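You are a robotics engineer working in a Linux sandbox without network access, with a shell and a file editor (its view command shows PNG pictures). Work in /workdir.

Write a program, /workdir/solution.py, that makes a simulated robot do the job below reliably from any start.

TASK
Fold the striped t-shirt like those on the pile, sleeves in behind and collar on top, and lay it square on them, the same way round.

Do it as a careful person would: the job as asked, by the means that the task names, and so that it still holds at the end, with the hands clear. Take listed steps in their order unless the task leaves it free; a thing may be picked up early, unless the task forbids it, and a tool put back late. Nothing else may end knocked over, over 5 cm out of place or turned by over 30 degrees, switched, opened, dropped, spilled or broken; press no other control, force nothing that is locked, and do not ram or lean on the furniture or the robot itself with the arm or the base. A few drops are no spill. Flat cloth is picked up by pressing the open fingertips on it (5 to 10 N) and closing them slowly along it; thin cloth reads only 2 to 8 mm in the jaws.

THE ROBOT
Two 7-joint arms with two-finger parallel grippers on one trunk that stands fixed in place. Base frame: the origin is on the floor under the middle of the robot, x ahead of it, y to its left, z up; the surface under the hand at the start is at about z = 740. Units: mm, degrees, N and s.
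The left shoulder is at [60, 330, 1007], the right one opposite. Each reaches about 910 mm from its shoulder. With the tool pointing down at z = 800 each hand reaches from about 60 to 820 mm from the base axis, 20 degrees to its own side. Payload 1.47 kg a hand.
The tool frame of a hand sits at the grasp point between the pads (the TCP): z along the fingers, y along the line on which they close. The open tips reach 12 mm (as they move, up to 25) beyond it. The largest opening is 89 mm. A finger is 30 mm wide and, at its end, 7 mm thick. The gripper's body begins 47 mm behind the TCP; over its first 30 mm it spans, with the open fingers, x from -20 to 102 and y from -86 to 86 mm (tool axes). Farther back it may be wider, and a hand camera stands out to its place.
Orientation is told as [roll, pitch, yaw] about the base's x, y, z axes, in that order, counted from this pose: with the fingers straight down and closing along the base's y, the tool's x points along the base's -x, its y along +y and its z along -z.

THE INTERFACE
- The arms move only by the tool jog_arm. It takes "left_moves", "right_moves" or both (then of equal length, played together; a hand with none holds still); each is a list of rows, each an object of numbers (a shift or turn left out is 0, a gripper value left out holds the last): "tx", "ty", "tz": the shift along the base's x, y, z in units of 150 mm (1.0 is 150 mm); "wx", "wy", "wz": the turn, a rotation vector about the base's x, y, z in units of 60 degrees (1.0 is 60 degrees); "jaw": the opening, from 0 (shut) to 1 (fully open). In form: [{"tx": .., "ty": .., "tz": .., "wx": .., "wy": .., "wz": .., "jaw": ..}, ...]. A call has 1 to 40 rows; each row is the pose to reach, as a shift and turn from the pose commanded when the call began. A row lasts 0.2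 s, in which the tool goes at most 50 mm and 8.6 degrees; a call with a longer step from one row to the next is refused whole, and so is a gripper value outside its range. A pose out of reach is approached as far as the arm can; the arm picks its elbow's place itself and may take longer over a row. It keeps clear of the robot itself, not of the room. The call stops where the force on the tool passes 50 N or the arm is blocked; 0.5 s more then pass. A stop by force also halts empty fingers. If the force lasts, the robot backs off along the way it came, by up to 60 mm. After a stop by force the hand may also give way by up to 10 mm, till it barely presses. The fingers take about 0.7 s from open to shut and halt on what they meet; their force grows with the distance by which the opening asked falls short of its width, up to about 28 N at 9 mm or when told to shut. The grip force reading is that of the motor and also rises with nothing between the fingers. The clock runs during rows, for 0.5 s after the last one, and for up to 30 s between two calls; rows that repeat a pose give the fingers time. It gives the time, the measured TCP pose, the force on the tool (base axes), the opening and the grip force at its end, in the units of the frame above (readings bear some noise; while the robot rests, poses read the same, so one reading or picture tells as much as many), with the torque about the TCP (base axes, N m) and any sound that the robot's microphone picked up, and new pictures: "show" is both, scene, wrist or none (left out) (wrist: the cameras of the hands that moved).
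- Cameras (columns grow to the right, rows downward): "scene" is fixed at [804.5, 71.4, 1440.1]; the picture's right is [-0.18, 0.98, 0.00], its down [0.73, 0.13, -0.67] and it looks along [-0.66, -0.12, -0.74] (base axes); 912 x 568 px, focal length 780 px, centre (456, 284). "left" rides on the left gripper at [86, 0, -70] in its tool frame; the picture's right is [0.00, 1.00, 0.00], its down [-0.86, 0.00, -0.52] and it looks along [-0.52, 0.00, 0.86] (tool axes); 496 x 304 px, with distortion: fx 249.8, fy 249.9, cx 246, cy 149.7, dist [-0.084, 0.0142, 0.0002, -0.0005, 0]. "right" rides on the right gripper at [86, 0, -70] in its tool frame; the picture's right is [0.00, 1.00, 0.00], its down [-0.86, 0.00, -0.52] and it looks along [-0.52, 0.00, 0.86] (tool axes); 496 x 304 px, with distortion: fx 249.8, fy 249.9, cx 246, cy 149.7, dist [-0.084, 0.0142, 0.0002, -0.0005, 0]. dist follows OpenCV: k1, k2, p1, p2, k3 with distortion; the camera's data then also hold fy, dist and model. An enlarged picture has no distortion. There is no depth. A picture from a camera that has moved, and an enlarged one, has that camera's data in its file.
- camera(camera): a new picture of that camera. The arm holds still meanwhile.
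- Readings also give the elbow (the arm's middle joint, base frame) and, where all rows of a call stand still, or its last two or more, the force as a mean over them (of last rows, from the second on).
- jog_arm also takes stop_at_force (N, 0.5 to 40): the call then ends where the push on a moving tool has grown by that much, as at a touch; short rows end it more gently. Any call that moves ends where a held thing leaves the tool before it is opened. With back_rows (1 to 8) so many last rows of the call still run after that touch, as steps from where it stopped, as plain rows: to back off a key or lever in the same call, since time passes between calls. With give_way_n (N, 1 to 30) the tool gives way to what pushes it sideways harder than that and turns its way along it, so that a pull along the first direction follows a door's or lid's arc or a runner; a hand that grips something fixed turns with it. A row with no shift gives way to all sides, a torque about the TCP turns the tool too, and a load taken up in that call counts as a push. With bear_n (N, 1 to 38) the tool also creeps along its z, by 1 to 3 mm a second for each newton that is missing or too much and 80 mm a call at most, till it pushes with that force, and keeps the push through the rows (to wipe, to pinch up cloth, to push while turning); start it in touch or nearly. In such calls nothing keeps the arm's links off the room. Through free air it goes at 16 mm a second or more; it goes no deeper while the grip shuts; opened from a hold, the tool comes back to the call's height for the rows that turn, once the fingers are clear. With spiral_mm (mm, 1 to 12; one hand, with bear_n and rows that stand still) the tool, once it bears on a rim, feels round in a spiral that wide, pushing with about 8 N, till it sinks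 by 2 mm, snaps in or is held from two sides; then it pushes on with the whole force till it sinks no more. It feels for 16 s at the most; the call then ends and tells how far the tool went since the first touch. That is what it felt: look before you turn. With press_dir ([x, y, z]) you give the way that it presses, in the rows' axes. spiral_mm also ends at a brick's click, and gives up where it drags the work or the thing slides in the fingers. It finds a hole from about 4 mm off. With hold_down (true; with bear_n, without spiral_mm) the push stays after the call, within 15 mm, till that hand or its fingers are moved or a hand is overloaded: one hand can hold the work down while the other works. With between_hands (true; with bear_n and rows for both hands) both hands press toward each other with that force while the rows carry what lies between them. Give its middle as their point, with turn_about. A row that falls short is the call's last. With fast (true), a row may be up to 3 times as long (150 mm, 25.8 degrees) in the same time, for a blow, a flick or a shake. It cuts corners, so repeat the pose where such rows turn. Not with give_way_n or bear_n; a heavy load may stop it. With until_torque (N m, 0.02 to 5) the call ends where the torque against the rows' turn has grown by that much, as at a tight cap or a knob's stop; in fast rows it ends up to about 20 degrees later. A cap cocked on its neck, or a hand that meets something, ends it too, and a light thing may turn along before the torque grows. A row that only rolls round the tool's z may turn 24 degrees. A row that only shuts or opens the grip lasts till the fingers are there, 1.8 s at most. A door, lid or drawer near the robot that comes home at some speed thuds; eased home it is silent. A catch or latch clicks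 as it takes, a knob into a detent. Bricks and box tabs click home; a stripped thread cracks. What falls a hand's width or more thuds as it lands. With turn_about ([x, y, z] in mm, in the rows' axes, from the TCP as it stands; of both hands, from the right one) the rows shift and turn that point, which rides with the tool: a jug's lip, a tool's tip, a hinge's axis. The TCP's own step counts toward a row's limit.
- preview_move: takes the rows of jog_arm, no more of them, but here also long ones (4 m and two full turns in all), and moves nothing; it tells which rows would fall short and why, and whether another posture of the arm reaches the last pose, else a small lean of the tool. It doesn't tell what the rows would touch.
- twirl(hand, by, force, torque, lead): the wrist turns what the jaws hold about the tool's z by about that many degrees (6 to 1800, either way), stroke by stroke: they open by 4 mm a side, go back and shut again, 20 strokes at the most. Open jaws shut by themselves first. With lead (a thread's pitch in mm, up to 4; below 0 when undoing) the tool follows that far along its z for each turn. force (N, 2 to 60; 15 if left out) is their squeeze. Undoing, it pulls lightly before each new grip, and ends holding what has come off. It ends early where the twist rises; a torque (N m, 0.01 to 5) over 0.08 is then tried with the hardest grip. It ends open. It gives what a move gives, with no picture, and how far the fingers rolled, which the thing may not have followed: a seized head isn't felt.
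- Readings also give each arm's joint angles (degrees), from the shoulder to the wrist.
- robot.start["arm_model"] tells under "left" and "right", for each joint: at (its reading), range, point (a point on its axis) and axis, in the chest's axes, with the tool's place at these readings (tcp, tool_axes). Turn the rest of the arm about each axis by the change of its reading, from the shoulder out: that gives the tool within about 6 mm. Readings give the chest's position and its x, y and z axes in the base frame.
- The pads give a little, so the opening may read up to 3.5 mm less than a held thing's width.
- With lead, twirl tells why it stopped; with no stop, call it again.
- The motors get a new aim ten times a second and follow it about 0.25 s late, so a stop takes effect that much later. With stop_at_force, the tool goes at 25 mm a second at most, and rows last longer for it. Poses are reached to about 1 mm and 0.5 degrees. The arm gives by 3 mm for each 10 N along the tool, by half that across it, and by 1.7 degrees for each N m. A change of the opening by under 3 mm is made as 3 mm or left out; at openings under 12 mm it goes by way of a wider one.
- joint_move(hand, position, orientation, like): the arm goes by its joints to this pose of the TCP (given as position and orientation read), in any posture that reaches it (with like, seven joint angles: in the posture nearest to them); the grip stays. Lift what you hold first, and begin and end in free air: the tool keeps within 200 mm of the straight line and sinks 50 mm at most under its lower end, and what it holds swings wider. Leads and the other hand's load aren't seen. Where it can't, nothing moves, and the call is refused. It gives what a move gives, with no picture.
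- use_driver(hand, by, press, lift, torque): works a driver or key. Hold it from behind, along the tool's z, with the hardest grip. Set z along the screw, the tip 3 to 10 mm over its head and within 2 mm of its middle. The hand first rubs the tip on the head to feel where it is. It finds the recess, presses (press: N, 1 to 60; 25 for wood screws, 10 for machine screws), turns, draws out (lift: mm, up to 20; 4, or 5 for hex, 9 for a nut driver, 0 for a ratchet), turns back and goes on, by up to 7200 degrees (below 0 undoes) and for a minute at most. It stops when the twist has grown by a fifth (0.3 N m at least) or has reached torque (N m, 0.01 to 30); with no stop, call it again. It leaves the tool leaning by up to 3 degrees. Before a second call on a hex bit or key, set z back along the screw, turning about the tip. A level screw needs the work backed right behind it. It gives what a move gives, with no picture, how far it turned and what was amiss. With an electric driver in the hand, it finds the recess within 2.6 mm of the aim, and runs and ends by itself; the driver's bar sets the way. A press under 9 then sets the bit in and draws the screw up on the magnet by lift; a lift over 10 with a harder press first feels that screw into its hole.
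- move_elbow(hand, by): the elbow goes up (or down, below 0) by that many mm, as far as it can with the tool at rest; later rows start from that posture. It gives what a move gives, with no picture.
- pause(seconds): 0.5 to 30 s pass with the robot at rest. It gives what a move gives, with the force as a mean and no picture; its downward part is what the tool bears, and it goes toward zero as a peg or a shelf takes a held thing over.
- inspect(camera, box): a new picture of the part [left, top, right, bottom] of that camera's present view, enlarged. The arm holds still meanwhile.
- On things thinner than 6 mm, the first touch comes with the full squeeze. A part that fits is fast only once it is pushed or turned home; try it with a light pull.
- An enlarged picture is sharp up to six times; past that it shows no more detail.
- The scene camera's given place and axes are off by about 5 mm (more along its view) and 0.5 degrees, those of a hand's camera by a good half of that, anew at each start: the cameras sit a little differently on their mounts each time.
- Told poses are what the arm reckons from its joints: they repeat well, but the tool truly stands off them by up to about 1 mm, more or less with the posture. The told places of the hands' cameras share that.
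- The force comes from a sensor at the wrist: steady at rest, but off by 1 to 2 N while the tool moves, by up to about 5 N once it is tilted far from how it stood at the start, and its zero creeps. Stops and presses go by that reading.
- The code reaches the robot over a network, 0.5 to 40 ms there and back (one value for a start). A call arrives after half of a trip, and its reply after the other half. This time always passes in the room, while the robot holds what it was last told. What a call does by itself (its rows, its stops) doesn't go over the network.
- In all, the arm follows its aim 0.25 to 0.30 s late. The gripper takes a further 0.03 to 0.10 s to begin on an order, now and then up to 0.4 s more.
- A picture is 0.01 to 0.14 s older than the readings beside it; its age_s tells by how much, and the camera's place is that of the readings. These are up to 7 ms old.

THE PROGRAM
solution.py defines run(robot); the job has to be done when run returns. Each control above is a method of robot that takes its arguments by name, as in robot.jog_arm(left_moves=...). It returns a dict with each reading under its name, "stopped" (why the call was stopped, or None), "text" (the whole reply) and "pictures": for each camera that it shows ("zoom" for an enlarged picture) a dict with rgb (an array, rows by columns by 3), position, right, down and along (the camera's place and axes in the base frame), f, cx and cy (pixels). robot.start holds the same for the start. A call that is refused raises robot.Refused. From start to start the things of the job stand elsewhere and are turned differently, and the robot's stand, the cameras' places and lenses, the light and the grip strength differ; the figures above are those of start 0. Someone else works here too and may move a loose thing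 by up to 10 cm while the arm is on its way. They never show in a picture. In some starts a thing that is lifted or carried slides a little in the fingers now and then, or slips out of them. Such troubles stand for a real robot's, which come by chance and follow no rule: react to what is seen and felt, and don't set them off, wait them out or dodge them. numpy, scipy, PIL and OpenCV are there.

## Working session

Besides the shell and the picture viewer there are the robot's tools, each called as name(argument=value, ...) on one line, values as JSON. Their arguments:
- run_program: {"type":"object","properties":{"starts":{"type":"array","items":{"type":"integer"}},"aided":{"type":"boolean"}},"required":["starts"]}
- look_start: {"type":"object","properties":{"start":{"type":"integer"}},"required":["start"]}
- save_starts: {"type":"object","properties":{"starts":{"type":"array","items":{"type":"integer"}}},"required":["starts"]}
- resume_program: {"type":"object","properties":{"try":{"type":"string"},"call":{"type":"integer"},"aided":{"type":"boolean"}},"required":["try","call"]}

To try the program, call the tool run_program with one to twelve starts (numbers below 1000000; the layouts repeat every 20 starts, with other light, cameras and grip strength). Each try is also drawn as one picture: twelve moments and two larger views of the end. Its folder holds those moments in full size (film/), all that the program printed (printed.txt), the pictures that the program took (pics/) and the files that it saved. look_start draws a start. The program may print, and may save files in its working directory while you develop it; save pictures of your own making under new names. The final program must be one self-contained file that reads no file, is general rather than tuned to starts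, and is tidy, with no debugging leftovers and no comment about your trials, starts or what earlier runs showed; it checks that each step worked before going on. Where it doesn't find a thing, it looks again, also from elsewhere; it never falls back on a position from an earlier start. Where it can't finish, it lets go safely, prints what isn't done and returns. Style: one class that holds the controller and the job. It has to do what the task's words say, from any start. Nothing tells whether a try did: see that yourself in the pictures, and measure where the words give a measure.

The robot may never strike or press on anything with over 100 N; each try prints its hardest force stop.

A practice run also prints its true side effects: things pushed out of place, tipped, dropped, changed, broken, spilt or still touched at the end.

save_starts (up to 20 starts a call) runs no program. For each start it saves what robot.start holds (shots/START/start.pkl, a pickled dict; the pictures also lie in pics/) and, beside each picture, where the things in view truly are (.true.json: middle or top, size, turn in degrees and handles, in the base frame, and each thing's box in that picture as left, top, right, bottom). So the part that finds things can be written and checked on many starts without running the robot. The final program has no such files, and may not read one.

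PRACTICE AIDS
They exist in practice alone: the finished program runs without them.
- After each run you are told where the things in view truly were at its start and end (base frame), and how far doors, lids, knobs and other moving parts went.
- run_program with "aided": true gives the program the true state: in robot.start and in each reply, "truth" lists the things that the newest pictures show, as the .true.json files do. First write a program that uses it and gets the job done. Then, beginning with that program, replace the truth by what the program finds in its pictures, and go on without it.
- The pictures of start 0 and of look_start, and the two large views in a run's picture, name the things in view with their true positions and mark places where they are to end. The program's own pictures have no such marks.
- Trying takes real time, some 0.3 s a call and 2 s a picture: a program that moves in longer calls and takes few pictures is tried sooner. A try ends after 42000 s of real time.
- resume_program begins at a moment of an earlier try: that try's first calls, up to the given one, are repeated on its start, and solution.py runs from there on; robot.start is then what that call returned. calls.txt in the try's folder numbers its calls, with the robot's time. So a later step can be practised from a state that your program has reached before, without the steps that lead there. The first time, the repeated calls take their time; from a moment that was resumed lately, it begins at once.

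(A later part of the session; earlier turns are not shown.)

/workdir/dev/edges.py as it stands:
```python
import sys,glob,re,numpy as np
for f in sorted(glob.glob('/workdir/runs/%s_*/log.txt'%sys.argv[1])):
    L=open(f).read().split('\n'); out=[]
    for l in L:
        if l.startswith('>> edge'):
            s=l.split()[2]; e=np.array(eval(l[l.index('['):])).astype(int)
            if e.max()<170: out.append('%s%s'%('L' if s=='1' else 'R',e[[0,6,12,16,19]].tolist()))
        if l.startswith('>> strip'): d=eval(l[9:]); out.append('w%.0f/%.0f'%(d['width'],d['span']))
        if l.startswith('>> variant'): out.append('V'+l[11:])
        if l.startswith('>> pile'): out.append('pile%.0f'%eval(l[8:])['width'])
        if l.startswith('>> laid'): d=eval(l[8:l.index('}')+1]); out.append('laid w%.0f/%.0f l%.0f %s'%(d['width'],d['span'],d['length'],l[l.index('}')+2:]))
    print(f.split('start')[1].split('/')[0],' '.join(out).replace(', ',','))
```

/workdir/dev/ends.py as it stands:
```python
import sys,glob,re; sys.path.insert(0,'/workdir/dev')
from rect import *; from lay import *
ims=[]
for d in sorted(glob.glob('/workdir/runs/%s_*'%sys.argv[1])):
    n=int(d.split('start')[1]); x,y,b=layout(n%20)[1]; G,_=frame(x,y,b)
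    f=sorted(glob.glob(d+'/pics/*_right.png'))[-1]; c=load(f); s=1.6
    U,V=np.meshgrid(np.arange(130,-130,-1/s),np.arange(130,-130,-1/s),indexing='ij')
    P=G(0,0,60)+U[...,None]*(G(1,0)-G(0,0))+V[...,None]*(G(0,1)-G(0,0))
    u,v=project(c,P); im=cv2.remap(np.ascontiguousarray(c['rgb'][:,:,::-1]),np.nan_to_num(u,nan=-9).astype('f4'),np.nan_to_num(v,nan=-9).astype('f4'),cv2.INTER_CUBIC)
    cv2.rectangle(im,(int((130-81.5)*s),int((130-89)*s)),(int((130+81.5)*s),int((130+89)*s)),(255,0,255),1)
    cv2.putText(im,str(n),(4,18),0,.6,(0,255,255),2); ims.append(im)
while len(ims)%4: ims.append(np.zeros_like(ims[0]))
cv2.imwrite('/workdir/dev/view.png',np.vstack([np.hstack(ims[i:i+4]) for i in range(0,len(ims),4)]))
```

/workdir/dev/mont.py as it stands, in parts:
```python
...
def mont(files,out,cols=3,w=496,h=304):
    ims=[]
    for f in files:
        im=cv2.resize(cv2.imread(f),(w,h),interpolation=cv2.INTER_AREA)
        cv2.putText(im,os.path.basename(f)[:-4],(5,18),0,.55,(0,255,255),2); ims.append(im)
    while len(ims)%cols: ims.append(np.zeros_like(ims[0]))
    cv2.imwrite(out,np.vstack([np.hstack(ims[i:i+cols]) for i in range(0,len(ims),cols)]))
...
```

run_program(starts=[120,121,122,123,124,125,128,130,134,136,132,139], aided=true)

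```text
start 120: the program ran to its end; ended at 115 s after 59 calls; force stops 0; side effects: none; picture: runs/019_start120/film.png
truly, at the start (base frame, mm): striped t-shirt middle [461.0, -4.0, 742.0], its own corners (two of the hem, then the upper outer ends) [[267.0, 112.0, 742.0], [292.0, -156.0, 744.0], [568.0, -204.0, 743.0], [528.0, 212.0, 743.0]], the middle of its top edge [621.0, 11.0, 742.0], 100% lying open; folded striped t-shirt middle [414.0, -357.0, 770.0], turned -104.0 degrees; folded striped t-shirt middle [422.0, -363.0, 750.0], turned -107.0 degrees
truly, at the end (base frame, mm): striped t-shirt middle [407.0, -353.0, 794.0], its own corners (two of the hem, then the upper outer ends) [[487.0, -340.0, 783.0], [461.0, -396.0, 791.0], [464.0, -360.0, 794.0], [470.0, -362.0, 785.0]], the middle of its top edge [494.0, -371.0, 782.0], 31% lying open; folded striped t-shirt middle [414.0, -357.0, 770.0], turned -104.0 degrees; folded striped t-shirt middle [422.0, -363.0, 750.0], turned -107.0 degrees

start 121: the program ran to its end; ended at 114 s after 59 calls; force stops 0; side effects: none; picture: runs/019_start121/film.png
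truly, at the start (base frame, mm): striped t-shirt middle [544.0, -54.0, 742.0], its own corners (two of the hem, then the upper outer ends) [[354.0, 71.0, 742.0], [369.0, -198.0, 744.0], [642.0, -258.0, 743.0], [620.0, 160.0, 743.0]], the middle of its top edge [704.0, -45.0, 742.0], 100% lying open; folded striped t-shirt middle [512.0, -404.0, 770.0], turned -109.0 degrees; folded striped t-shirt middle [520.0, -410.0, 750.0], turned -111.0 degrees
truly, at the end (base frame, mm): striped t-shirt middle [503.0, -401.0, 794.0], its own corners (two of the hem, then the upper outer ends) [[583.0, -384.0, 792.0], [551.0, -467.0, 788.0], [556.0, -388.0, 796.0], [527.0, -444.0, 786.0]], the middle of its top edge [595.0, -411.0, 783.0], 28% lying open; folded striped t-shirt middle [512.0, -404.0, 770.0], turned -109.0 degrees; folded striped t-shirt middle [520.0, -410.0, 750.0], turned -111.0 degrees

start 122: the program ran to its end; ended at 106 s after 57 calls; force stops 0; side effects: none; picture: runs/019_start122/film.png
truly, at the start (base frame, mm): striped t-shirt middle [500.0, 29.0, 742.0], its own corners (two of the hem, then the upper outer ends) [[298.0, 131.0, 742.0], [344.0, -134.0, 744.0], [622.0, -162.0, 743.0], [552.0, 250.0, 743.0]], the middle of its top edge [659.0, 56.0, 742.0], 100% lying open; folded striped t-shirt middle [350.0, -336.0, 770.0], turned -90.0 degrees; folded striped t-shirt middle [358.0, -333.0, 750.0], turned -92.0 degrees
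truly, at the end (base frame, mm): striped t-shirt middle [341.0, -334.0, 794.0], its own corners (two of the hem, then the upper outer ends) [[408.0, -262.0, 786.0], [391.0, -432.0, 784.0], [418.0, -339.0, 782.0], [381.0, -351.0, 785.0]], the middle of its top edge [431.0, -315.0, 782.0], 31% lying open; folded striped t-shirt middle [350.0, -336.0, 770.0], turned -90.0 degrees; folded striped t-shirt middle [358.0, -333.0, 750.0], turned -92.0 degrees

start 123: the program ran to its end; ended at 119 s after 59 calls; force stops 0; side effects: none; picture: runs/019_start123/film.png
truly, at the start (base frame, mm): striped t-shirt middle [474.0, 64.0, 742.0], its own corners (two of the hem, then the upper outer ends) [[272.0, 165.0, 742.0], [318.0, -100.0, 744.0], [597.0, -127.0, 743.0], [525.0, 285.0, 743.0]], the middle of its top edge [633.0, 92.0, 742.0], 100% lying open; folded striped t-shirt middle [538.0, -367.0, 770.0], turned -116.0 degrees; folded striped t-shirt middle [546.0, -370.0, 750.0], turned -119.0 degrees
truly, at the end (base frame, mm): striped t-shirt middle [528.0, -361.0, 795.0], its own corners (two of the hem, then the upper outer ends) [[607.0, -366.0, 792.0], [572.0, -429.0, 793.0], [584.0, -387.0, 795.0], [563.0, -373.0, 785.0]], the middle of its top edge [614.0, -385.0, 783.0], 29% lying open; folded striped t-shirt middle [538.0, -367.0, 770.0], turned -116.0 degrees; folded striped t-shirt middle [546.0, -370.0, 750.0], turned -119.0 degrees

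start 124: the program ran to its end; ended at 113 s after 59 calls; force stops 0; side effects: none; picture: runs/019_start124/film.png
truly, at the start (base frame, mm): striped t-shirt middle [445.0, 73.0, 742.0], its own corners (two of the hem, then the upper outer ends) [[234.0, 155.0, 742.0], [306.0, -105.0, 744.0], [585.0, -105.0, 743.0], [474.0, 298.0, 743.0]], the middle of its top edge [601.0, 116.0, 742.0], 100% lying open; folded striped t-shirt middle [397.0, -356.0, 770.0], turned -95.0 degrees; folded striped t-shirt middle [405.0, -358.0, 750.0], turned -98.0 degrees; wicker basket middle [820.0, 490.0, 805.0], turned -87.0 degrees
truly, at the end (base frame, mm): striped t-shirt middle [385.0, -356.0, 796.0], its own corners (two of the hem, then the upper outer ends) [[461.0, -310.0, 788.0], [436.0, -446.0, 790.0], [431.0, -339.0, 801.0], [430.0, -367.0, 789.0]], the middle of its top edge [472.0, -359.0, 782.0], 29% lying open; folded striped t-shirt middle [397.0, -356.0, 770.0], turned -95.0 degrees; folded striped t-shirt middle [405.0, -358.0, 750.0], turned -98.0 degrees

start 125: the program ran to its end; ended at 112 s after 59 calls; force stops 0; side effects: none; picture: runs/019_start125/film.png
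truly, at the start (base frame, mm): striped t-shirt middle [472.0, 24.0, 742.0], its own corners (two of the hem, then the upper outer ends) [[294.0, 164.0, 742.0], [286.0, -105.0, 744.0], [553.0, -187.0, 743.0], [565.0, 230.0, 743.0]], the middle of its top edge [632.0, 19.0, 742.0], 100% lying open; folded striped t-shirt middle [434.0, -376.0, 770.0], turned -78.0 degrees; folded striped t-shirt middle [442.0, -365.0, 750.0], turned -81.0 degrees
truly, at the end (base frame, mm): striped t-shirt middle [429.0, -376.0, 795.0], its own corners (two of the hem, then the upper outer ends) [[491.0, -337.0, 800.0], [499.0, -398.0, 793.0], [476.0, -350.0, 796.0], [474.0, -404.0, 792.0]], the middle of its top edge [515.0, -353.0, 782.0], 27% lying open; folded striped t-shirt middle [434.0, -376.0, 770.0], turned -78.0 degrees; folded striped t-shirt middle [442.0, -365.0, 750.0], turned -81.0 degrees

start 128: the program ran to its end; ended at 118 s after 59 calls; force stops 0; side effects: none; picture: runs/019_start128/film.png
truly, at the start (base frame, mm): striped t-shirt middle [469.0, 123.0, 742.0], its own corners (two of the hem, then the upper outer ends) [[300.0, 273.0, 742.0], [277.0, 4.0, 744.0], [539.0, -93.0, 743.0], [575.0, 324.0, 743.0]], the middle of its top edge [630.0, 109.0, 742.0], 100% lying open; folded striped t-shirt middle [370.0, -228.0, 770.0], turned -122.0 degrees; folded striped t-shirt middle [378.0, -228.0, 750.0], turned -125.0 degrees
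truly, at the end (base frame, mm): striped t-shirt middle [362.0, -226.0, 793.0], its own corners (two of the hem, then the upper outer ends) [[435.0, -226.0, 788.0], [404.0, -294.0, 786.0], [413.0, -226.0, 789.0], [401.0, -278.0, 791.0]], the middle of its top edge [434.0, -278.0, 782.0], 30% lying open; folded striped t-shirt middle [370.0, -228.0, 770.0], turned -122.0 degrees; folded striped t-shirt middle [378.0, -228.0, 750.0], turned -125.0 degrees

start 130: the program ran to its end; ended at 185 s after 114 calls; force stops 0; side effects: none; picture: runs/019_start130/film.png
truly, at the start (base frame, mm): striped t-shirt middle [445.0, 166.0, 742.0], its own corners (two of the hem, then the upper outer ends) [[243.0, 268.0, 742.0], [289.0, 3.0, 744.0], [567.0, -25.0, 743.0], [496.0, 387.0, 743.0]], the middle of its top edge [604.0, 193.0, 742.0], 100% lying open; folded striped t-shirt middle [512.0, -228.0, 770.0], turned -85.0 degrees; folded striped t-shirt middle [521.0, -222.0, 750.0], turned -87.0 degrees; wicker basket middle [820.0, 590.0, 805.0], turned -87.0 degrees
truly, at the end (base frame, mm): striped t-shirt middle [460.0, 136.0, 748.0], its own corners (two of the hem, then the upper outer ends) [[276.0, 132.0, 742.0], [290.0, 103.0, 741.0], [529.0, 179.0, 745.0], [551.0, 128.0, 746.0]], the middle of its top edge [611.0, 161.0, 742.0], 49% lying open; folded striped t-shirt middle [512.0, -228.0, 770.0], turned -85.0 degrees
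Not done: the shirt could not be folded

start 134: the program ran to its end; ended at 118 s after 59 calls; force stops 0; side effects: none; picture: runs/019_start134/film.png
truly, at the start (base frame, mm): striped t-shirt middle [448.0, 45.0, 742.0], its own corners (two of the hem, then the upper outer ends) [[241.0, 135.0, 742.0], [302.0, -127.0, 744.0], [581.0, -139.0, 743.0], [486.0, 268.0, 743.0]], the middle of its top edge [605.0, 82.0, 742.0], 100% lying open; folded striped t-shirt middle [366.0, -347.0, 770.0], turned -125.0 degrees; folded striped t-shirt middle [374.0, -346.0, 750.0], turned -127.0 degrees
truly, at the end (base frame, mm): striped t-shirt middle [358.0, -343.0, 793.0], its own corners (two of the hem, then the upper outer ends) [[439.0, -351.0, 789.0], [395.0, -409.0, 786.0], [413.0, -366.0, 795.0], [397.0, -384.0, 786.0]], the middle of its top edge [431.0, -397.0, 782.0], 30% lying open; folded striped t-shirt middle [366.0, -347.0, 770.0], turned -125.0 degrees; folded striped t-shirt middle [374.0, -346.0, 750.0], turned -127.0 degrees

start 136: the program ran to its end; ended at 112 s after 59 calls; force stops 0; side effects: none; picture: runs/019_start136/film.png
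truly, at the start (base frame, mm): striped t-shirt middle [496.0, 13.0, 742.0], its own corners (two of the hem, then the upper outer ends) [[299.0, 123.0, 742.0], [333.0, -144.0, 744.0], [610.0, -184.0, 743.0], [557.0, 231.0, 743.0]], the middle of its top edge [656.0, 33.0, 742.0], 100% lying open; folded striped t-shirt middle [379.0, -311.0, 770.0], turned -115.0 degrees; folded striped t-shirt middle [387.0, -314.0, 750.0], turned -118.0 degrees
truly, at the end (base frame, mm): striped t-shirt middle [374.0, -304.0, 796.0], its own corners (two of the hem, then the upper outer ends) [[466.0, -280.0, 782.0], [395.0, -370.0, 791.0], [431.0, -290.0, 800.0], [381.0, -353.0, 787.0]], the middle of its top edge [464.0, -335.0, 781.0], 28% lying open; folded striped t-shirt middle [379.0, -311.0, 770.0], turned -115.0 degrees; folded striped t-shirt middle [387.0, -314.0, 750.0], turned -118.0 degrees

start 132: the program ran to its end; ended at 121 s after 59 calls; force stops 0; side effects: none; picture: runs/019_start132/film.png
truly, at the start (base frame, mm): striped t-shirt middle [487.0, 41.0, 742.0], its own corners (two of the hem, then the upper outer ends) [[286.0, 146.0, 742.0], [327.0, -120.0, 744.0], [605.0, -152.0, 743.0], [541.0, 261.0, 743.0]], the middle of its top edge [646.0, 65.0, 742.0], 100% lying open; folded striped t-shirt middle [517.0, -367.0, 770.0], turned -97.0 degrees; folded striped t-shirt middle [525.0, -370.0, 750.0], turned -99.0 degrees
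truly, at the end (base frame, mm): striped t-shirt middle [511.0, -363.0, 794.0], its own corners (two of the hem, then the upper outer ends) [[583.0, -338.0, 786.0], [563.0, -406.0, 788.0], [568.0, -354.0, 798.0], [553.0, -376.0, 786.0]], the middle of its top edge [607.0, -367.0, 781.0], 31% lying open; folded striped t-shirt middle [517.0, -367.0, 770.0], turned -97.0 degrees; folded striped t-shirt middle [525.0, -370.0, 750.0], turned -99.0 degrees

start 139: the program ran to its end; ended at 122 s after 59 calls; force stops 0; side effects: none; picture: runs/019_start139/film.png
truly, at the start (base frame, mm): striped t-shirt middle [470.0, -37.0, 742.0], its own corners (two of the hem, then the upper outer ends) [[295.0, 107.0, 742.0], [281.0, -162.0, 744.0], [547.0, -250.0, 743.0], [568.0, 167.0, 743.0]], the middle of its top edge [630.0, -45.0, 742.0], 100% lying open; folded striped t-shirt middle [354.0, -413.0, 770.0], turned -80.0 degrees; folded striped t-shirt middle [363.0, -402.0, 750.0], turned -82.0 degrees
truly, at the end (base frame, mm): striped t-shirt middle [348.0, -414.0, 794.0], its own corners (two of the hem, then the upper outer ends) [[396.0, -336.0, 789.0], [417.0, -492.0, 792.0], [399.0, -381.0, 794.0], [396.0, -432.0, 788.0]], the middle of its top edge [438.0, -384.0, 782.0], 31% lying open; folded striped t-shirt middle [354.0, -413.0, 770.0], turned -80.0 degrees; folded striped t-shirt middle [363.0, -402.0, 750.0], turned -82.0 degrees
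```

```bash
cd /workdir/dev; python3 ends.py 019; python3 edges.py 019; grep -H "FAIL" ../runs/019_*/log.txt | cut -c1-330
```

```text
120 V0 pile160 L[66,69,69,73,76] L[66,69,70,71,73] R[76,75,77,77,78] w146/153 laid w168/188 l180 [-2.0,4.0,-8.0,18.0] [81.0,2.0]
121 V1 pile157 L[63,62,65,67,70] L[71,62,60,60,61] R[82,81,77,80,82] w141/154 laid w146/163 l182 [-1.0,10.0,-0.0,3.0] [85.0,13.0]
122 V2 pile161 L[60,64,68,73,74] L[70,68,64,64,64] R[80,77,75,77,77] w142/151 laid w176/200 l194 [-7.0,13.0,-20.0,16.0] [89.0,12.0]
123 V0 pile159 L[67,69,69,73,75] L[71,71,70,70,71] R[70,75,79,82,81] w148/154 laid w155/175 l176 [-1.0,2.0,-4.0,11.0] [82.0,8.0]
124 V1 pile161 L[66,71,73,78,79] L[76,76,71,70,68] R[72,70,74,77,77] w146/152 laid w160/185 l184 [-11.0,-3.0,-21.0,1.0] [88.0,2.0]
125 V2 pile157 L[61,63,66,68,71] L[72,68,67,66,67] R[76,74,73,75,77] w142/148 laid w146/160 l176 [2.0,8.0,3.0,4.0] [82.0,4.0]
128 V2 pile162 R[69,68,73,76,77] R[75,73,73,74,75] L[73,75,74,75,74] w148/152 laid w159/178 l183 [-0.0,6.0,-9.0,5.0] [85.0,-2.0]
130 V1 pile160 R[66,67,70,71,73] R[55,63,67,67,67] L[78,81,80,81,83] R[56,64,67,67,65] L[78,78,78,81,83] R[56,63,67,67,66] L[78,77,78,81,83] R[55,63,66,66,64] L[77,76,78,81,83] R[55,63,67,66,64] L[77,76,78,82,83]
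132 V0 pile160 L[65,68,69,71,75] L[70,70,70,70,71] R[74,76,80,81,82] w148/154 laid w163/177 l187 [2.0,15.0,-5.0,9.0] [90.0,6.0]
134 V2 pile161 L[67,69,71,76,78] L[76,75,73,73,73] R[71,70,70,75,76] w146/151 laid w161/182 l184 [-8.0,2.0,-13.0,5.0] [87.0,0.0]
136 V1 pile156 L[56,61,64,68,71] L[62,62,60,59,59] R[77,74,74,77,80] w138/143 laid w148/162 l180 [-2.0,9.0,5.0,9.0] [87.0,8.0]
139 V1 pile160 L[62,64,69,74,75] L[67,67,65,66,66] R[77,77,77,79,80] w143/148 laid w163/185 l188 [-1.0,15.0,-15.0,9.0] [87.0,10.0]
../runs/019_start124/log.txt:fold_side:414 t=41.7 real=945 FAIL [523, 212, 786] g18.4 F1 sw77 | [261, 128, 783] g17.6 F2 sw43 right hand out of reach, approached as far as the arm can: row 2 (row 2: the arm would meet the other arm; short by 10.0 mm and 0.0 degrees)
../runs/019_start130/log.txt:fold_side:414 t=81.5 real=1878 FAIL [540, 267, 781] g17.5 F0 sw82 | [274, 201, 779] g17.5 F1 sw45 right hand out of reach, approached as far as the arm can: row 1 (row 1: the arm would meet the other arm; short by 4.0 mm and 0.0 degrees)
```

View /workdir/dev/view.png

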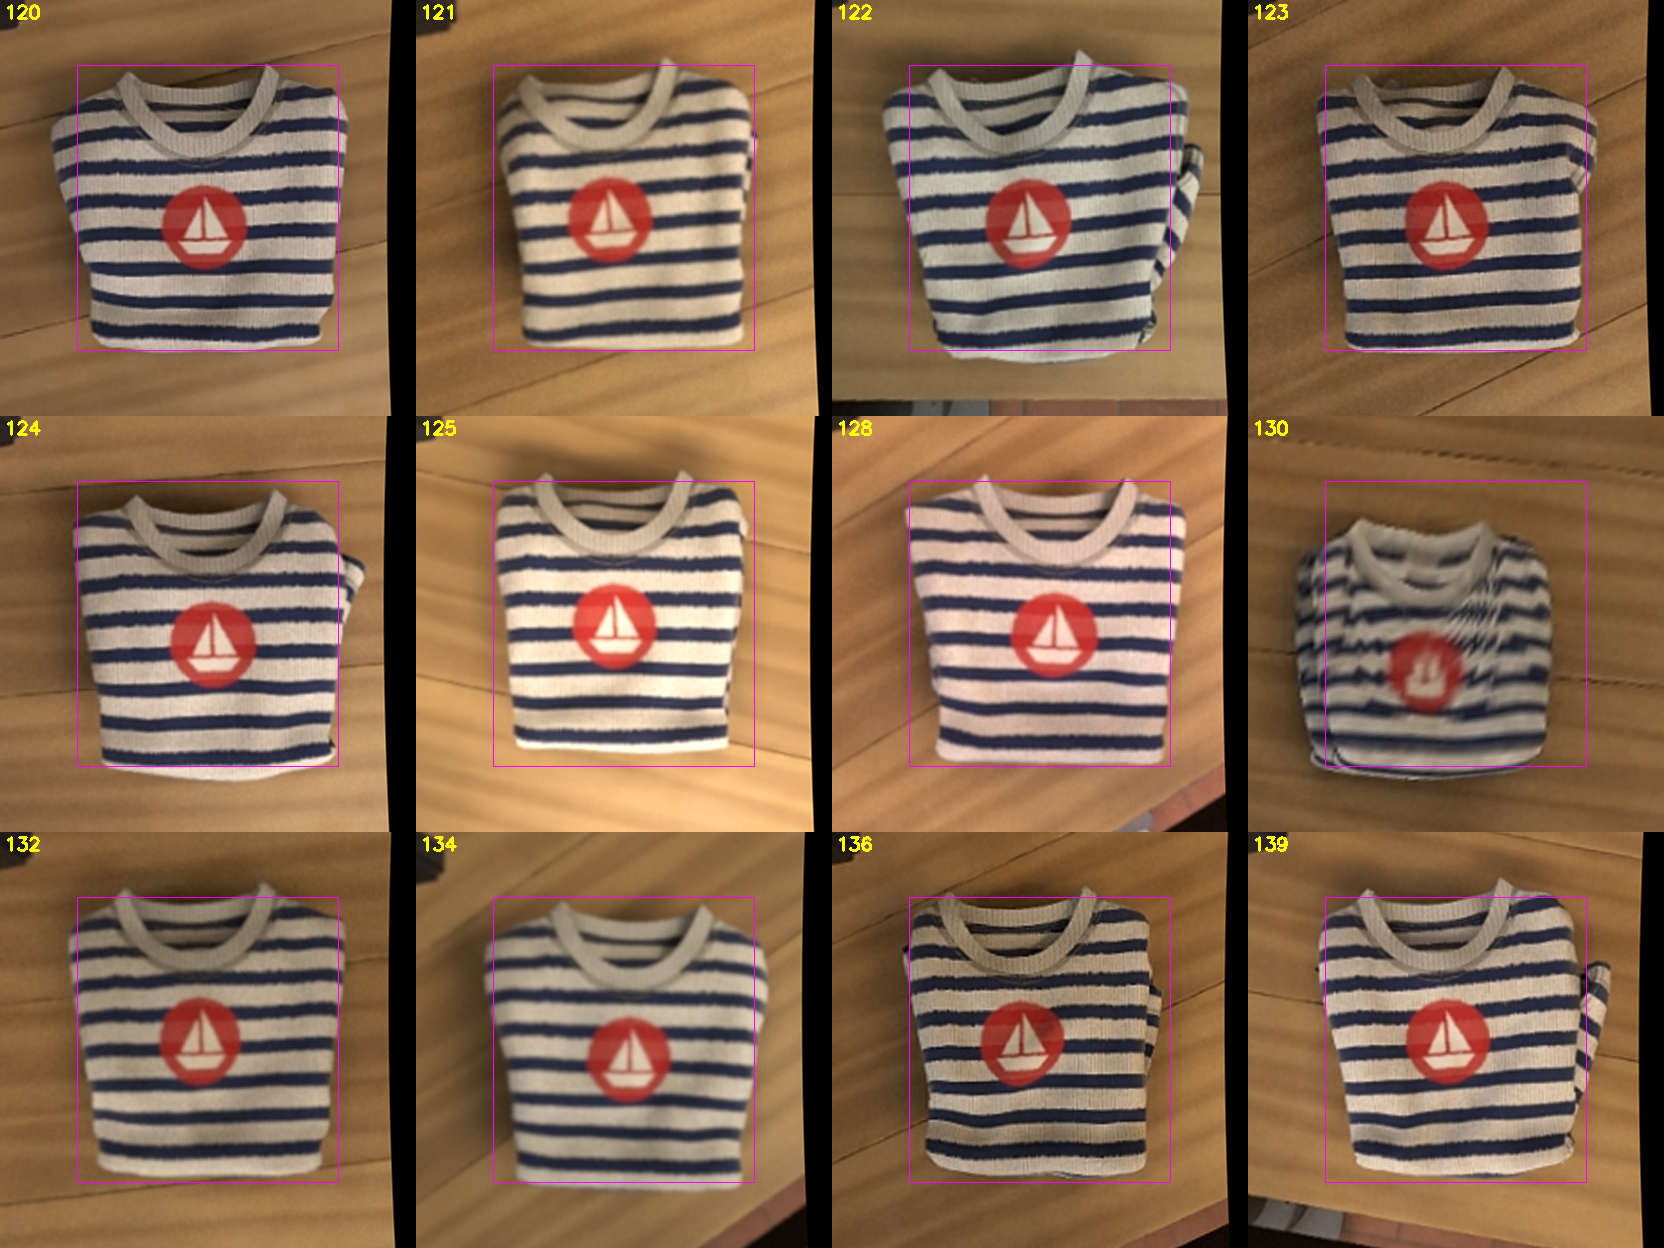

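```bash
cd /workdir/runs; cut -c1-190 019_start120/log.txt | tail -32; ls 019_start120 019_start120/film 019_start120/pics; cat ../dev/mont.py
```

```text
   TRUE [460.0, -11.0, 745.0] [[277.0, 11.0, 742.0], [287.0, -132.0, 743.0], [562.0, -185.0, 743.0], [536.0, -9.0, 741.0]] neck [616.0, 28.0, 742.0] top 760.0 0.77
>> frames {'origin': [277.5, 0.5], 'angle': 4.3} {'origin': [274.8, 5.4], 'angle': 3.8} [0.0, 0.0]
>> edge 1 [66.0, 67.0, 67.0, 68.0, 69.0, 69.0, 69.0, 70.0, 70.0, 69.0, 70.0, 70.0, 69.0, 70.0, 71.0, 72.0, 73.0, 75.0, 76.0, 76.0]
>> edge -1 [134.0, 134.0, 134.0, 134.0, 134.0, 133.0, 134.0, 134.0, 134.0, 133.0, 134.0, 134.0, 177.0, 187.0, 197.0, 206.0, 212.0, 204.0, 174.0, 148.0]
stand_by:152 t=47.7 real=1071  [430, 199, 1000] g88.8 F0 sw70 | [431, -200, 1000] g88.8 F0 sw71
fold_side:401 t=52.0 real=1084  [303, -70, 815] g39.2 F1 sw42 | [578, -50, 816] g40.5 F0 sw63
>> unmoved 0
pinch:163 t=53.7 real=1101  [304, -69, 774] g39.2 F1 sw42 | [578, -49, 774] g40.5 F1 sw62
pinch:165 t=57.2 real=1263  [304, -70, 767] g4.0 F7 sw42 | [578, -49, 767] g4.8 F7 sw62
fold_side:411 t=62.2 real=1499  [303, -74, 776] g4.0 F0 sw42 | [577, -57, 775] g4.5 F1 sw78
release:171 t=68.2 real=1715  [303, -74, 776] g18.0 F0 sw42 | [577, -57, 775] g18.0 F1 sw78
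fold_side:414 t=70.5 real=1738  [306, -106, 935] g18.0 F0 sw37 | [580, -85, 936] g18.0 F1 sw61
look_at_shirt:331 t=72.5 real=1742  [335, 119, 1130] g88.8 F1 sw63 | [352, -111, 1129] g88.8 F1 sw61
   TRUE [458.0, 5.0, 748.0] [[278.0, -1.0, 742.0], [279.0, -32.0, 742.0], [541.0, 52.0, 745.0], [533.0, -18.0, 741.0]] neck [613.0, 18.0, 742.0] top 763.0 0.51
>> frames {'origin': [278.8, -10.5], 'angle': 5.1} {'origin': [274.3, -2.0], 'angle': 4.2} [0.0, 0.0]
>> edge 1 [66.0, 67.0, 67.0, 68.0, 68.0, 69.0, 69.0, 69.0, 70.0, 69.0, 70.0, 70.0, 70.0, 70.0, 70.0, 70.0, 71.0, 73.0, 73.0, 73.0]
>> edge -1 [76.0, 76.0, 75.0, 75.0, 75.0, 75.0, 75.0, 75.0, 76.0, 76.0, 77.0, 77.0, 77.0, 77.0, 77.0, 77.0, 77.0, 79.0, 78.0, 78.0]
>> strip {'origin': [276.7, -10.5], 'angle': 4.9, 'width': 145.8, 'length': 347.5, 'span': 153.1}
stand_by:152 t=74.8 real=1751  [429, 200, 1000] g88.8 F1 sw73 | [430, -199, 1000] g88.8 F0 sw70
fold_onto_pile:436 t=84.5 real=1770  [439, 67, 829] g50.0 F1 sw43 | [450, -56, 829] g49.5 F0 sw1
>> unmoved 21
pinch:163 t=86.1 real=1781  [440, 66, 781] g50.0 F1 sw42 | [450, -57, 782] g49.5 F0 sw3
pinch:165 t=94.5 real=2034  [439, 65, 771] g6.5 F7 sw41 | [452, -56, 770] g6.8 F8 sw3
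fold_onto_pile:450 t=96.8 real=2112  [447, 68, 982] g6.0 F0 sw45 | [456, -56, 981] g6.5 F1 sw-1
fold_onto_pile:452 t=100.5 real=2266  [501, -311, 981] g6.0 F1 sw47 | [469, -431, 981] g6.5 F1 sw11
>> carried
fold_onto_pile:456 t=104.9 real=2517  [360, -280, 831] g5.5 F1 sw44 | [332, -399, 832] g6.0 F0 sw12
release:171 t=106.2 real=2556  [360, -280, 831] g35.5 F1 sw44 | [332, -399, 832] g36.5 F0 sw12
fold_onto_pile:459 t=108.8 real=2579  [376, -282, 953] g35.5 F1 sw49 | [347, -402, 955] g36.5 F1 sw13
check_pile:464 t=112.3 real=2587  [430, 151, 1000] g35.5 F1 sw47 | [348, -402, 955] g36.5 F1 sw13
look_down_on:302 t=114.7 real=2592  [430, 149, 1000] g35.5 F1 sw47 | [410, -298, 1002] g88.8 F0 sw-6
>> laid {'origin': [324.9, -340.4], 'angle': -9.4, 'width': 168.5, 'length': 179.7, 'span': 187.9} [-2.0, 4.0, -8.0, 18.0] [81.0, 2.0]
019_start120:
calls.txt
film
film.png
log.txt
map01_left.jpg
map02_right.jpg
map03_right.jpg
map04_right.jpg
map05_left.jpg
map06_right.jpg
map07_left.jpg
map08_right.jpg
map09_left.jpg
map10_right.jpg
map11_left.jpg
map12_right.jpg
map13_left.jpg
map14_right.jpg
map15_left.jpg
map16_right.jpg
map17_left.jpg
map18_right.jpg
pics
printed.txt
solution.py

019_start120/film:
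00_0s.png
01_5s.png
02_18s.png
03_35s.png
04_46s.png
05_52s.png
06_68s.png
07_73s.png
08_94s.png
09_101s.png
10_112s.png
11_115s.png

019_start120/pics:
000_left.json
000_left.png
000_right.json
000_right.png
000_scene.json
000_scene.png
003_left.json
003_left.png
004_right.json
004_right.png
007_right.json
007_right.png
009_right.json
009_right.png
011_left.json
011_left.png
012_right.json
012_right.png
013_scene.json
013_scene.png
019_left.json
019_left.png
020_right.json
020_right.png
029_left.json
029_left.png
030_right.json
030_right.png
031_scene.json
031_scene.png
037_left.json
037_left.png
038_right.json
038_right.png
047_left.json
047_left.png
048_right.json
048_right.png
049_scene.json
049_scene.png
055_left.json
055_left.png
056_right.json
056_right.png
063_left.json
063_left.png
071_right.json
071_right.png
import sys,glob,cv2,numpy as np,os
def mont(files,out,cols=3,w=496,h=304):
    ims=[]
    for f in files:
        im=cv2.resize(cv2.imread(f),(w,h),interpolation=cv2.INTER_AREA)
        cv2.putText(im,os.path.basename(f)[:-4],(5,18),0,.55,(0,255,255),2); ims.append(im)
    while len(ims)%cols: ims.append(np.zeros_like(ims[0]))
    cv2.imwrite(out,np.vstack([np.hstack(ims[i:i+cols]) for i in range(0,len(ims),cols)]))
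if __name__=='__main__':
    run=sorted(glob.glob('/workdir/runs/%s*'%sys.argv[1]))[-1]
    lo=int(sys.argv[2]) if len(sys.argv)>2 else 1
    hi=int(sys.argv[3]) if len(sys.argv)>3 else 999
    files=[f for f in sorted(glob.glob(run+'/pics/*.png')) if os.path.basename(f)[:3].isdigit() and lo<=int(os.path.basename(f)[:3])<=hi]
    print(len(files)); mont(files,'/workdir/dev/view.png')
```

View /workdir/runs/019_start122/film.png

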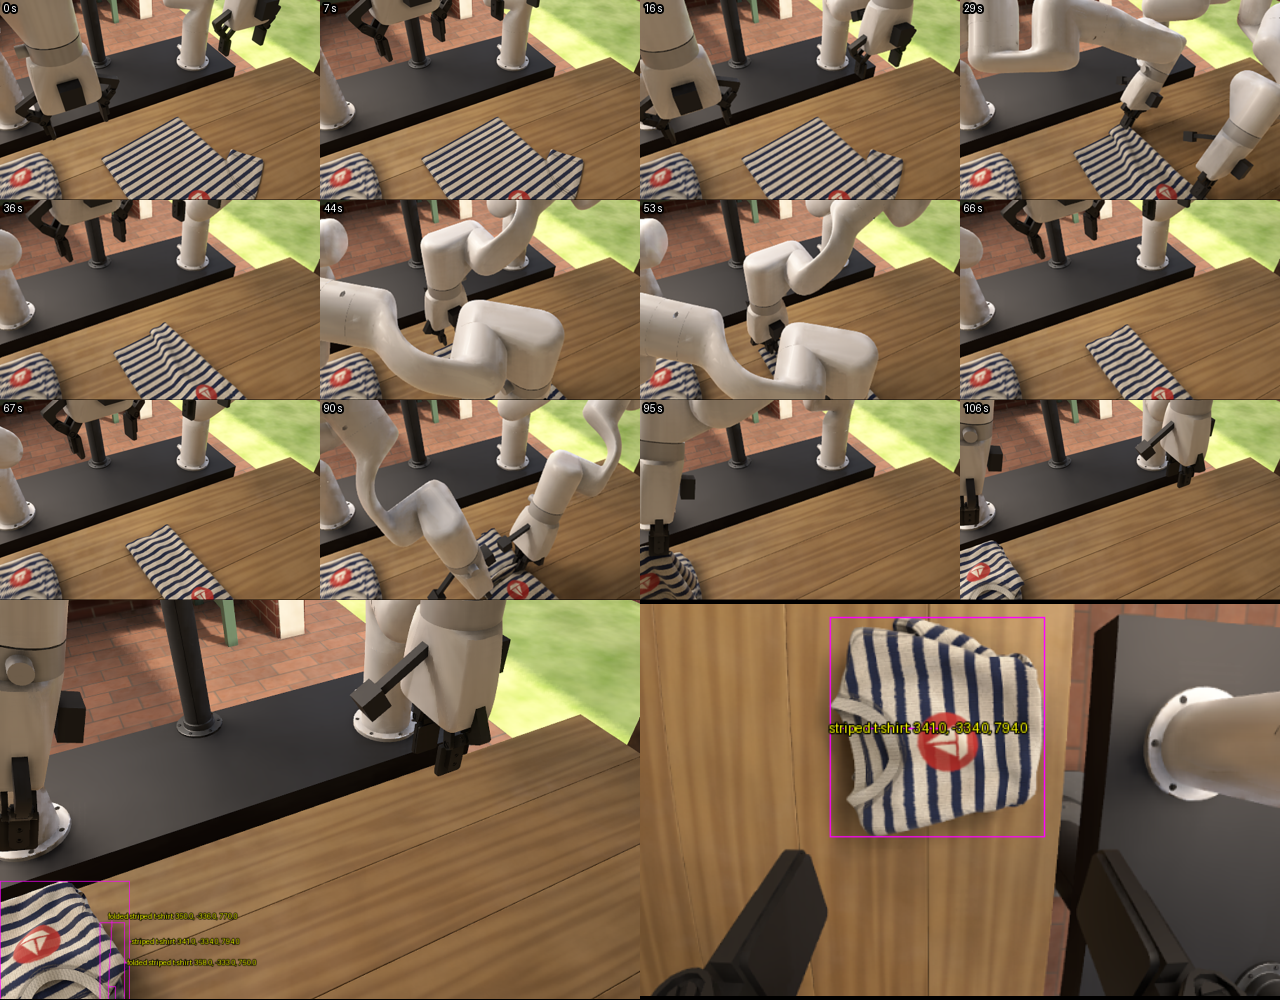

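```bash
cd /workdir/dev; python3 - <<'EOF'
import glob,cv2,numpy as np
from mont import mont
fs=[]
for d in sorted(glob.glob('/workdir/runs/019_*')):
    l=sorted(glob.glob(d+'/pics/*_left.png'))[-1]
    im=cv2.imread(l); cv2.putText(im,d[-3:],(400,20),0,.7,(0,255,255),2); f='/tmp/%s.png'%d[-3:]; cv2.imwrite(f,im); fs.append(f)
mont(fs,'view.png',cols=3,w=560,h=343)
EOF
for d in ../runs/019_*; do echo $d $(ls $d/film | tr '\n' ' ') $(grep -h "fold_onto_pile:45[026]" $d/log.txt | awk '{print $2}'); done
```

```text
../runs/019_start120 00_0s.png 01_5s.png 02_18s.png 03_35s.png 04_46s.png 05_52s.png 06_68s.png 07_73s.png 08_94s.png 09_101s.png 10_112s.png 11_115s.png t=96.8 t=100.5 t=104.9
../runs/019_start121 00_0s.png 01_10s.png 02_19s.png 03_38s.png 04_43s.png 05_51s.png 06_65s.png 07_77s.png 08_87s.png 09_101s.png 10_107s.png 11_114s.png t=97.5 t=101.2 t=105.4
../runs/019_start122 00_0s.png 01_7s.png 02_16s.png 03_29s.png 04_36s.png 05_44s.png 06_53s.png 07_66s.png 08_67s.png 09_90s.png 10_95s.png 11_106s.png t=92.0 t=94.8 t=98.2
../runs/019_start123 00_0s.png 01_10s.png 02_16s.png 03_38s.png 04_44s.png 05_52s.png 06_58s.png 07_75s.png 08_80s.png 09_101s.png 10_108s.png 11_119s.png t=103.9 t=107.8 t=111.3
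../runs/019_start124 00_0s.png 01_11s.png 02_16s.png 03_34s.png 04_45s.png 05_51s.png 06_60s.png 07_71s.png 08_81s.png 09_100s.png 10_105s.png 11_113s.png t=95.7 t=99.6 t=103.8
../runs/019_start125 00_0s.png 01_9s.png 02_14s.png 03_32s.png 04_44s.png 05_45s.png 06_61s.png 07_66s.png 08_74s.png 09_95s.png 10_101s.png 11_112s.png t=97.7 t=100.7 t=104.2
../runs/019_start128 00_0s.png 01_9s.png 02_15s.png 03_32s.png 04_42s.png 05_46s.png 06_64s.png 07_69s.png 08_77s.png 09_101s.png 10_107s.png 11_118s.png t=103.4 t=107.3 t=110.8
../runs/019_start130 00_0s.png 01_12s.png 02_36s.png 03_47s.png 04_69s.png 05_85s.png 06_107s.png 07_124s.png 08_145s.png 09_155s.png 10_174s.png 11_185s.png
../runs/019_start132 00_0s.png 01_10s.png 02_16s.png 03_33s.png 04_49s.png 05_57s.png 06_67s.png 07_79s.png 08_88s.png 09_108s.png 10_113s.png 11_121s.png t=103.6 t=107.6 t=111.9
../runs/019_start134 00_0s.png 01_11s.png 02_16s.png 03_33s.png 04_45s.png 05_53s.png 06_62s.png 07_75s.png 08_85s.png 09_105s.png 10_111s.png 11_118s.png t=101.3 t=105.4 t=109.7
../runs/019_start136 00_0s.png 01_9s.png 02_18s.png 03_32s.png 04_39s.png 05_45s.png 06_65s.png 07_71s.png 08_81s.png 09_99s.png 10_105s.png 11_112s.png t=95.8 t=99.4 t=103.7
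../runs/019_start139 00_0s.png 01_11s.png 02_12s.png 03_25s.png 04_40s.png 05_47s.png 06_55s.png 07_75s.png 08_82s.png 09_104s.png 10_109s.png 11_122s.png t=105.8 t=109.5 t=113.8
```

View /workdir/dev/view.png

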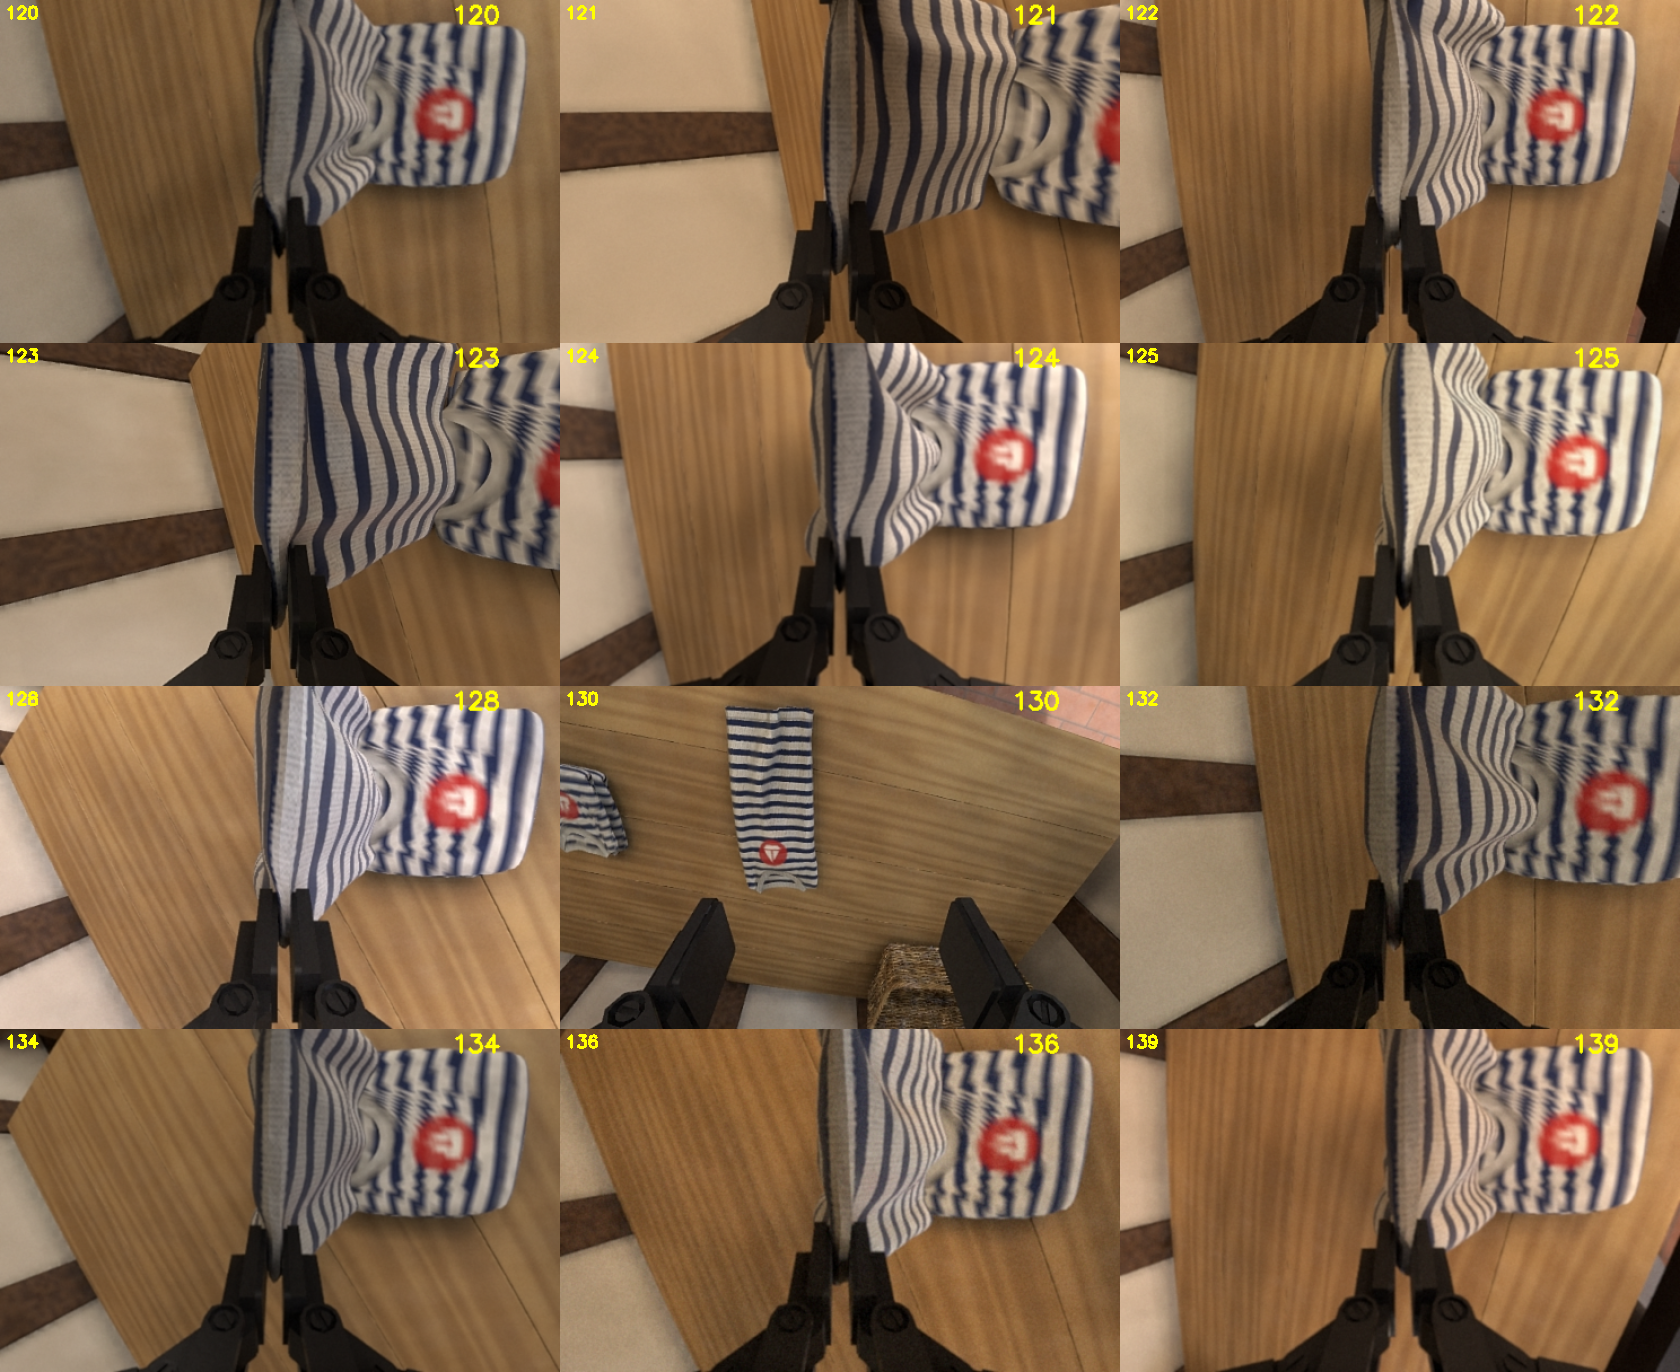

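save_starts(starts=[140,142,144,159,160,162,164,179,180,182,184,199])

```text
shots/140: start.pkl, pics/000_scene.true.json, pics/000_right.true.json, pics/000_left.true.json
shots/142: start.pkl, pics/000_scene.true.json, pics/000_right.true.json, pics/000_left.true.json
shots/144: start.pkl, pics/000_scene.true.json, pics/000_right.true.json, pics/000_left.true.json
shots/159: start.pkl, pics/000_scene.true.json, pics/000_right.true.json, pics/000_left.true.json
shots/160: start.pkl, pics/000_scene.true.json, pics/000_right.true.json, pics/000_left.true.json
shots/162: start.pkl, pics/000_scene.true.json, pics/000_right.true.json, pics/000_left.true.json
shots/164: start.pkl, pics/000_scene.true.json, pics/000_right.true.json, pics/000_left.true.json
shots/179: start.pkl, pics/000_scene.true.json, pics/000_right.true.json, pics/000_left.true.json
shots/180: start.pkl, pics/000_scene.true.json, pics/000_right.true.json, pics/000_left.true.json
shots/182: start.pkl, pics/000_scene.true.json, pics/000_right.true.json, pics/000_left.true.json
shots/184: start.pkl, pics/000_scene.true.json, pics/000_right.true.json, pics/000_left.true.json
shots/199: start.pkl, pics/000_scene.true.json, pics/000_right.true.json, pics/000_left.true.json
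```

```bash
cd /workdir/dev; sed -n '/def fold_side/,/def check_pile/p' main.py
```

```text
    def fold_side(self, sightings, side):
        """Fold one side, with its sleeve, in behind."""
        frame = self.mean([self.own_frame(g) for g in sightings])
        half = self.pile.width / 2 - self.DEEPER
        hands = HANDS[::side]
        grips = {hands[0]: self.flat.length - 57, hands[1]: 22}

        def rotation(_, tilt):
            return self.turn('z', frame.angle) * self.turn('x', -side * tilt)

        def way(inward, z, tilt, **more):
            tips = {h: self.place(frame, u, side * (half - inward), z) for h, u in grips.items()}
            if 100 < z < 169:
                k = self.HEM
                tips[hands[1]] = self.place(frame, 22 + 45 * (1 - k) ** 2, side * (half - 17 - (inward - 17) * k), z * k)
            return {**self.tilted(tips, rotation, tilt, -10, 45), **more}

        poses = way(0, 0, 0)
        self.stand_by(0)
        self.travel(*({**{h: (tip + [0, 0, z], r) for h, (tip, r) in poses.items()}, 'gap': 40} for z in (170, 50)))
        if not self.unmoved(sightings):
            return self.rise(170)
        if not self.pinch(poses, 40):
            return self.let_go()
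        # The hanging sleeve has to pass over the other one, which lies bare meanwhile.
        top = self.flat.span / 2 - half - RIDGE + 22
        e = self.END
        path = [way(3, 15, 0), way(29, 60, 0), way(65, top - 32, 0), way(92, top - 4, 0), way(130, top + 2, 10, step=20),
                way(115, top - 27, 15, step=20), way(e + 27, 34, 33, step=20), way(e, 13, 33, step=20), way(e, 16, 33)]
        if not self.move(*path, step=25):
            self.move(*path[-3:])
        self.release(18)
        self.move(way(e - 30, 25, 33), way(e - 50, 80, 22), way(e - 45, 170, 0, step=44), step=20)

    def crosswise_way(self, frame, u, z, tilt, **more):
        """Both hands side by side on a line across a garment, tilted toward its collar."""
        def rotation(hand, tilt):
            return (self.turn('z', frame.angle) * self.turn('y', -tilt)
                    * self.turn('x', -SIDE[hand] * LEAN[hand]) * self.turn('z', 90))

        tips = {h: self.place(frame, u, SIDE[h] * max(self.pile.width / 2 - 26, 53), z) for h in HANDS}
        poses = self.tilted(tips, rotation, tilt, -15, 62)
        for shared in sorted(range(-15, 63), key=lambda t: abs(t - tilt)):
            if all(self.in_reach(h, tips[h], rotation(h, shared)) for h in HANDS):
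                poses = {h: (tips[h], rotation(h, shared)) for h in HANDS}
                break
        return {**poses, **more}

    def fold_onto_pile(self, sightings):
        """Lift the strip by its middle and lay it on the pile, hem under and collar on top."""
        strip = self.mean([self.measure(g, 0.06, 0.85) for g in sightings])
        self.note('strip', vars(strip))
        middle = 0.485 * strip.length
        self.stand_by(90)
        self.travel(self.crosswise_way(strip, middle, 190, 0, gap=50), self.crosswise_way(strip, middle, 65, 0))
        if not self.unmoved(sightings):
            self.rise(170)
            return False
        if not self.pinch(self.crosswise_way(strip, middle, 8, 0), 50):
            self.let_go()
            return False
        hang = middle - 20
        pile, top = self.pile, self.pile.height
        end = 25

        def way(u, z, tilt, **more):
            return self.crosswise_way(pile, end + u, top + z, tilt, **more)

        carried = self.move(self.crosswise_way(strip, middle, 25, 0), self.crosswise_way(strip, middle + 6, 100, 0),
                            self.crosswise_way(strip, middle + 12, top + hang + 30, 10), step=30)
        carried = carried and self.move(way(hang - 5, hang + 30, 20), step=35)
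        self.note('carried')
        if not (carried and all(map(self.holds, HANDS))):
            raise RuntimeError('the shirt was not carried to the pile')
        self.move(way(hang - 8, hang, 20), way(hang - 38, hang - 16, 18), way(0.44 * hang, 0.63 * hang, 15),
                  way(20, 48, 10), way(0, 26, 8), way(-2, 28, 8), step=22)
        self.release(36)
        self.move(way(-8, 32, 8), way(-18, 72, 6), way(10, 150, 0), step=20)
        return True

    def check_pile(self):
```

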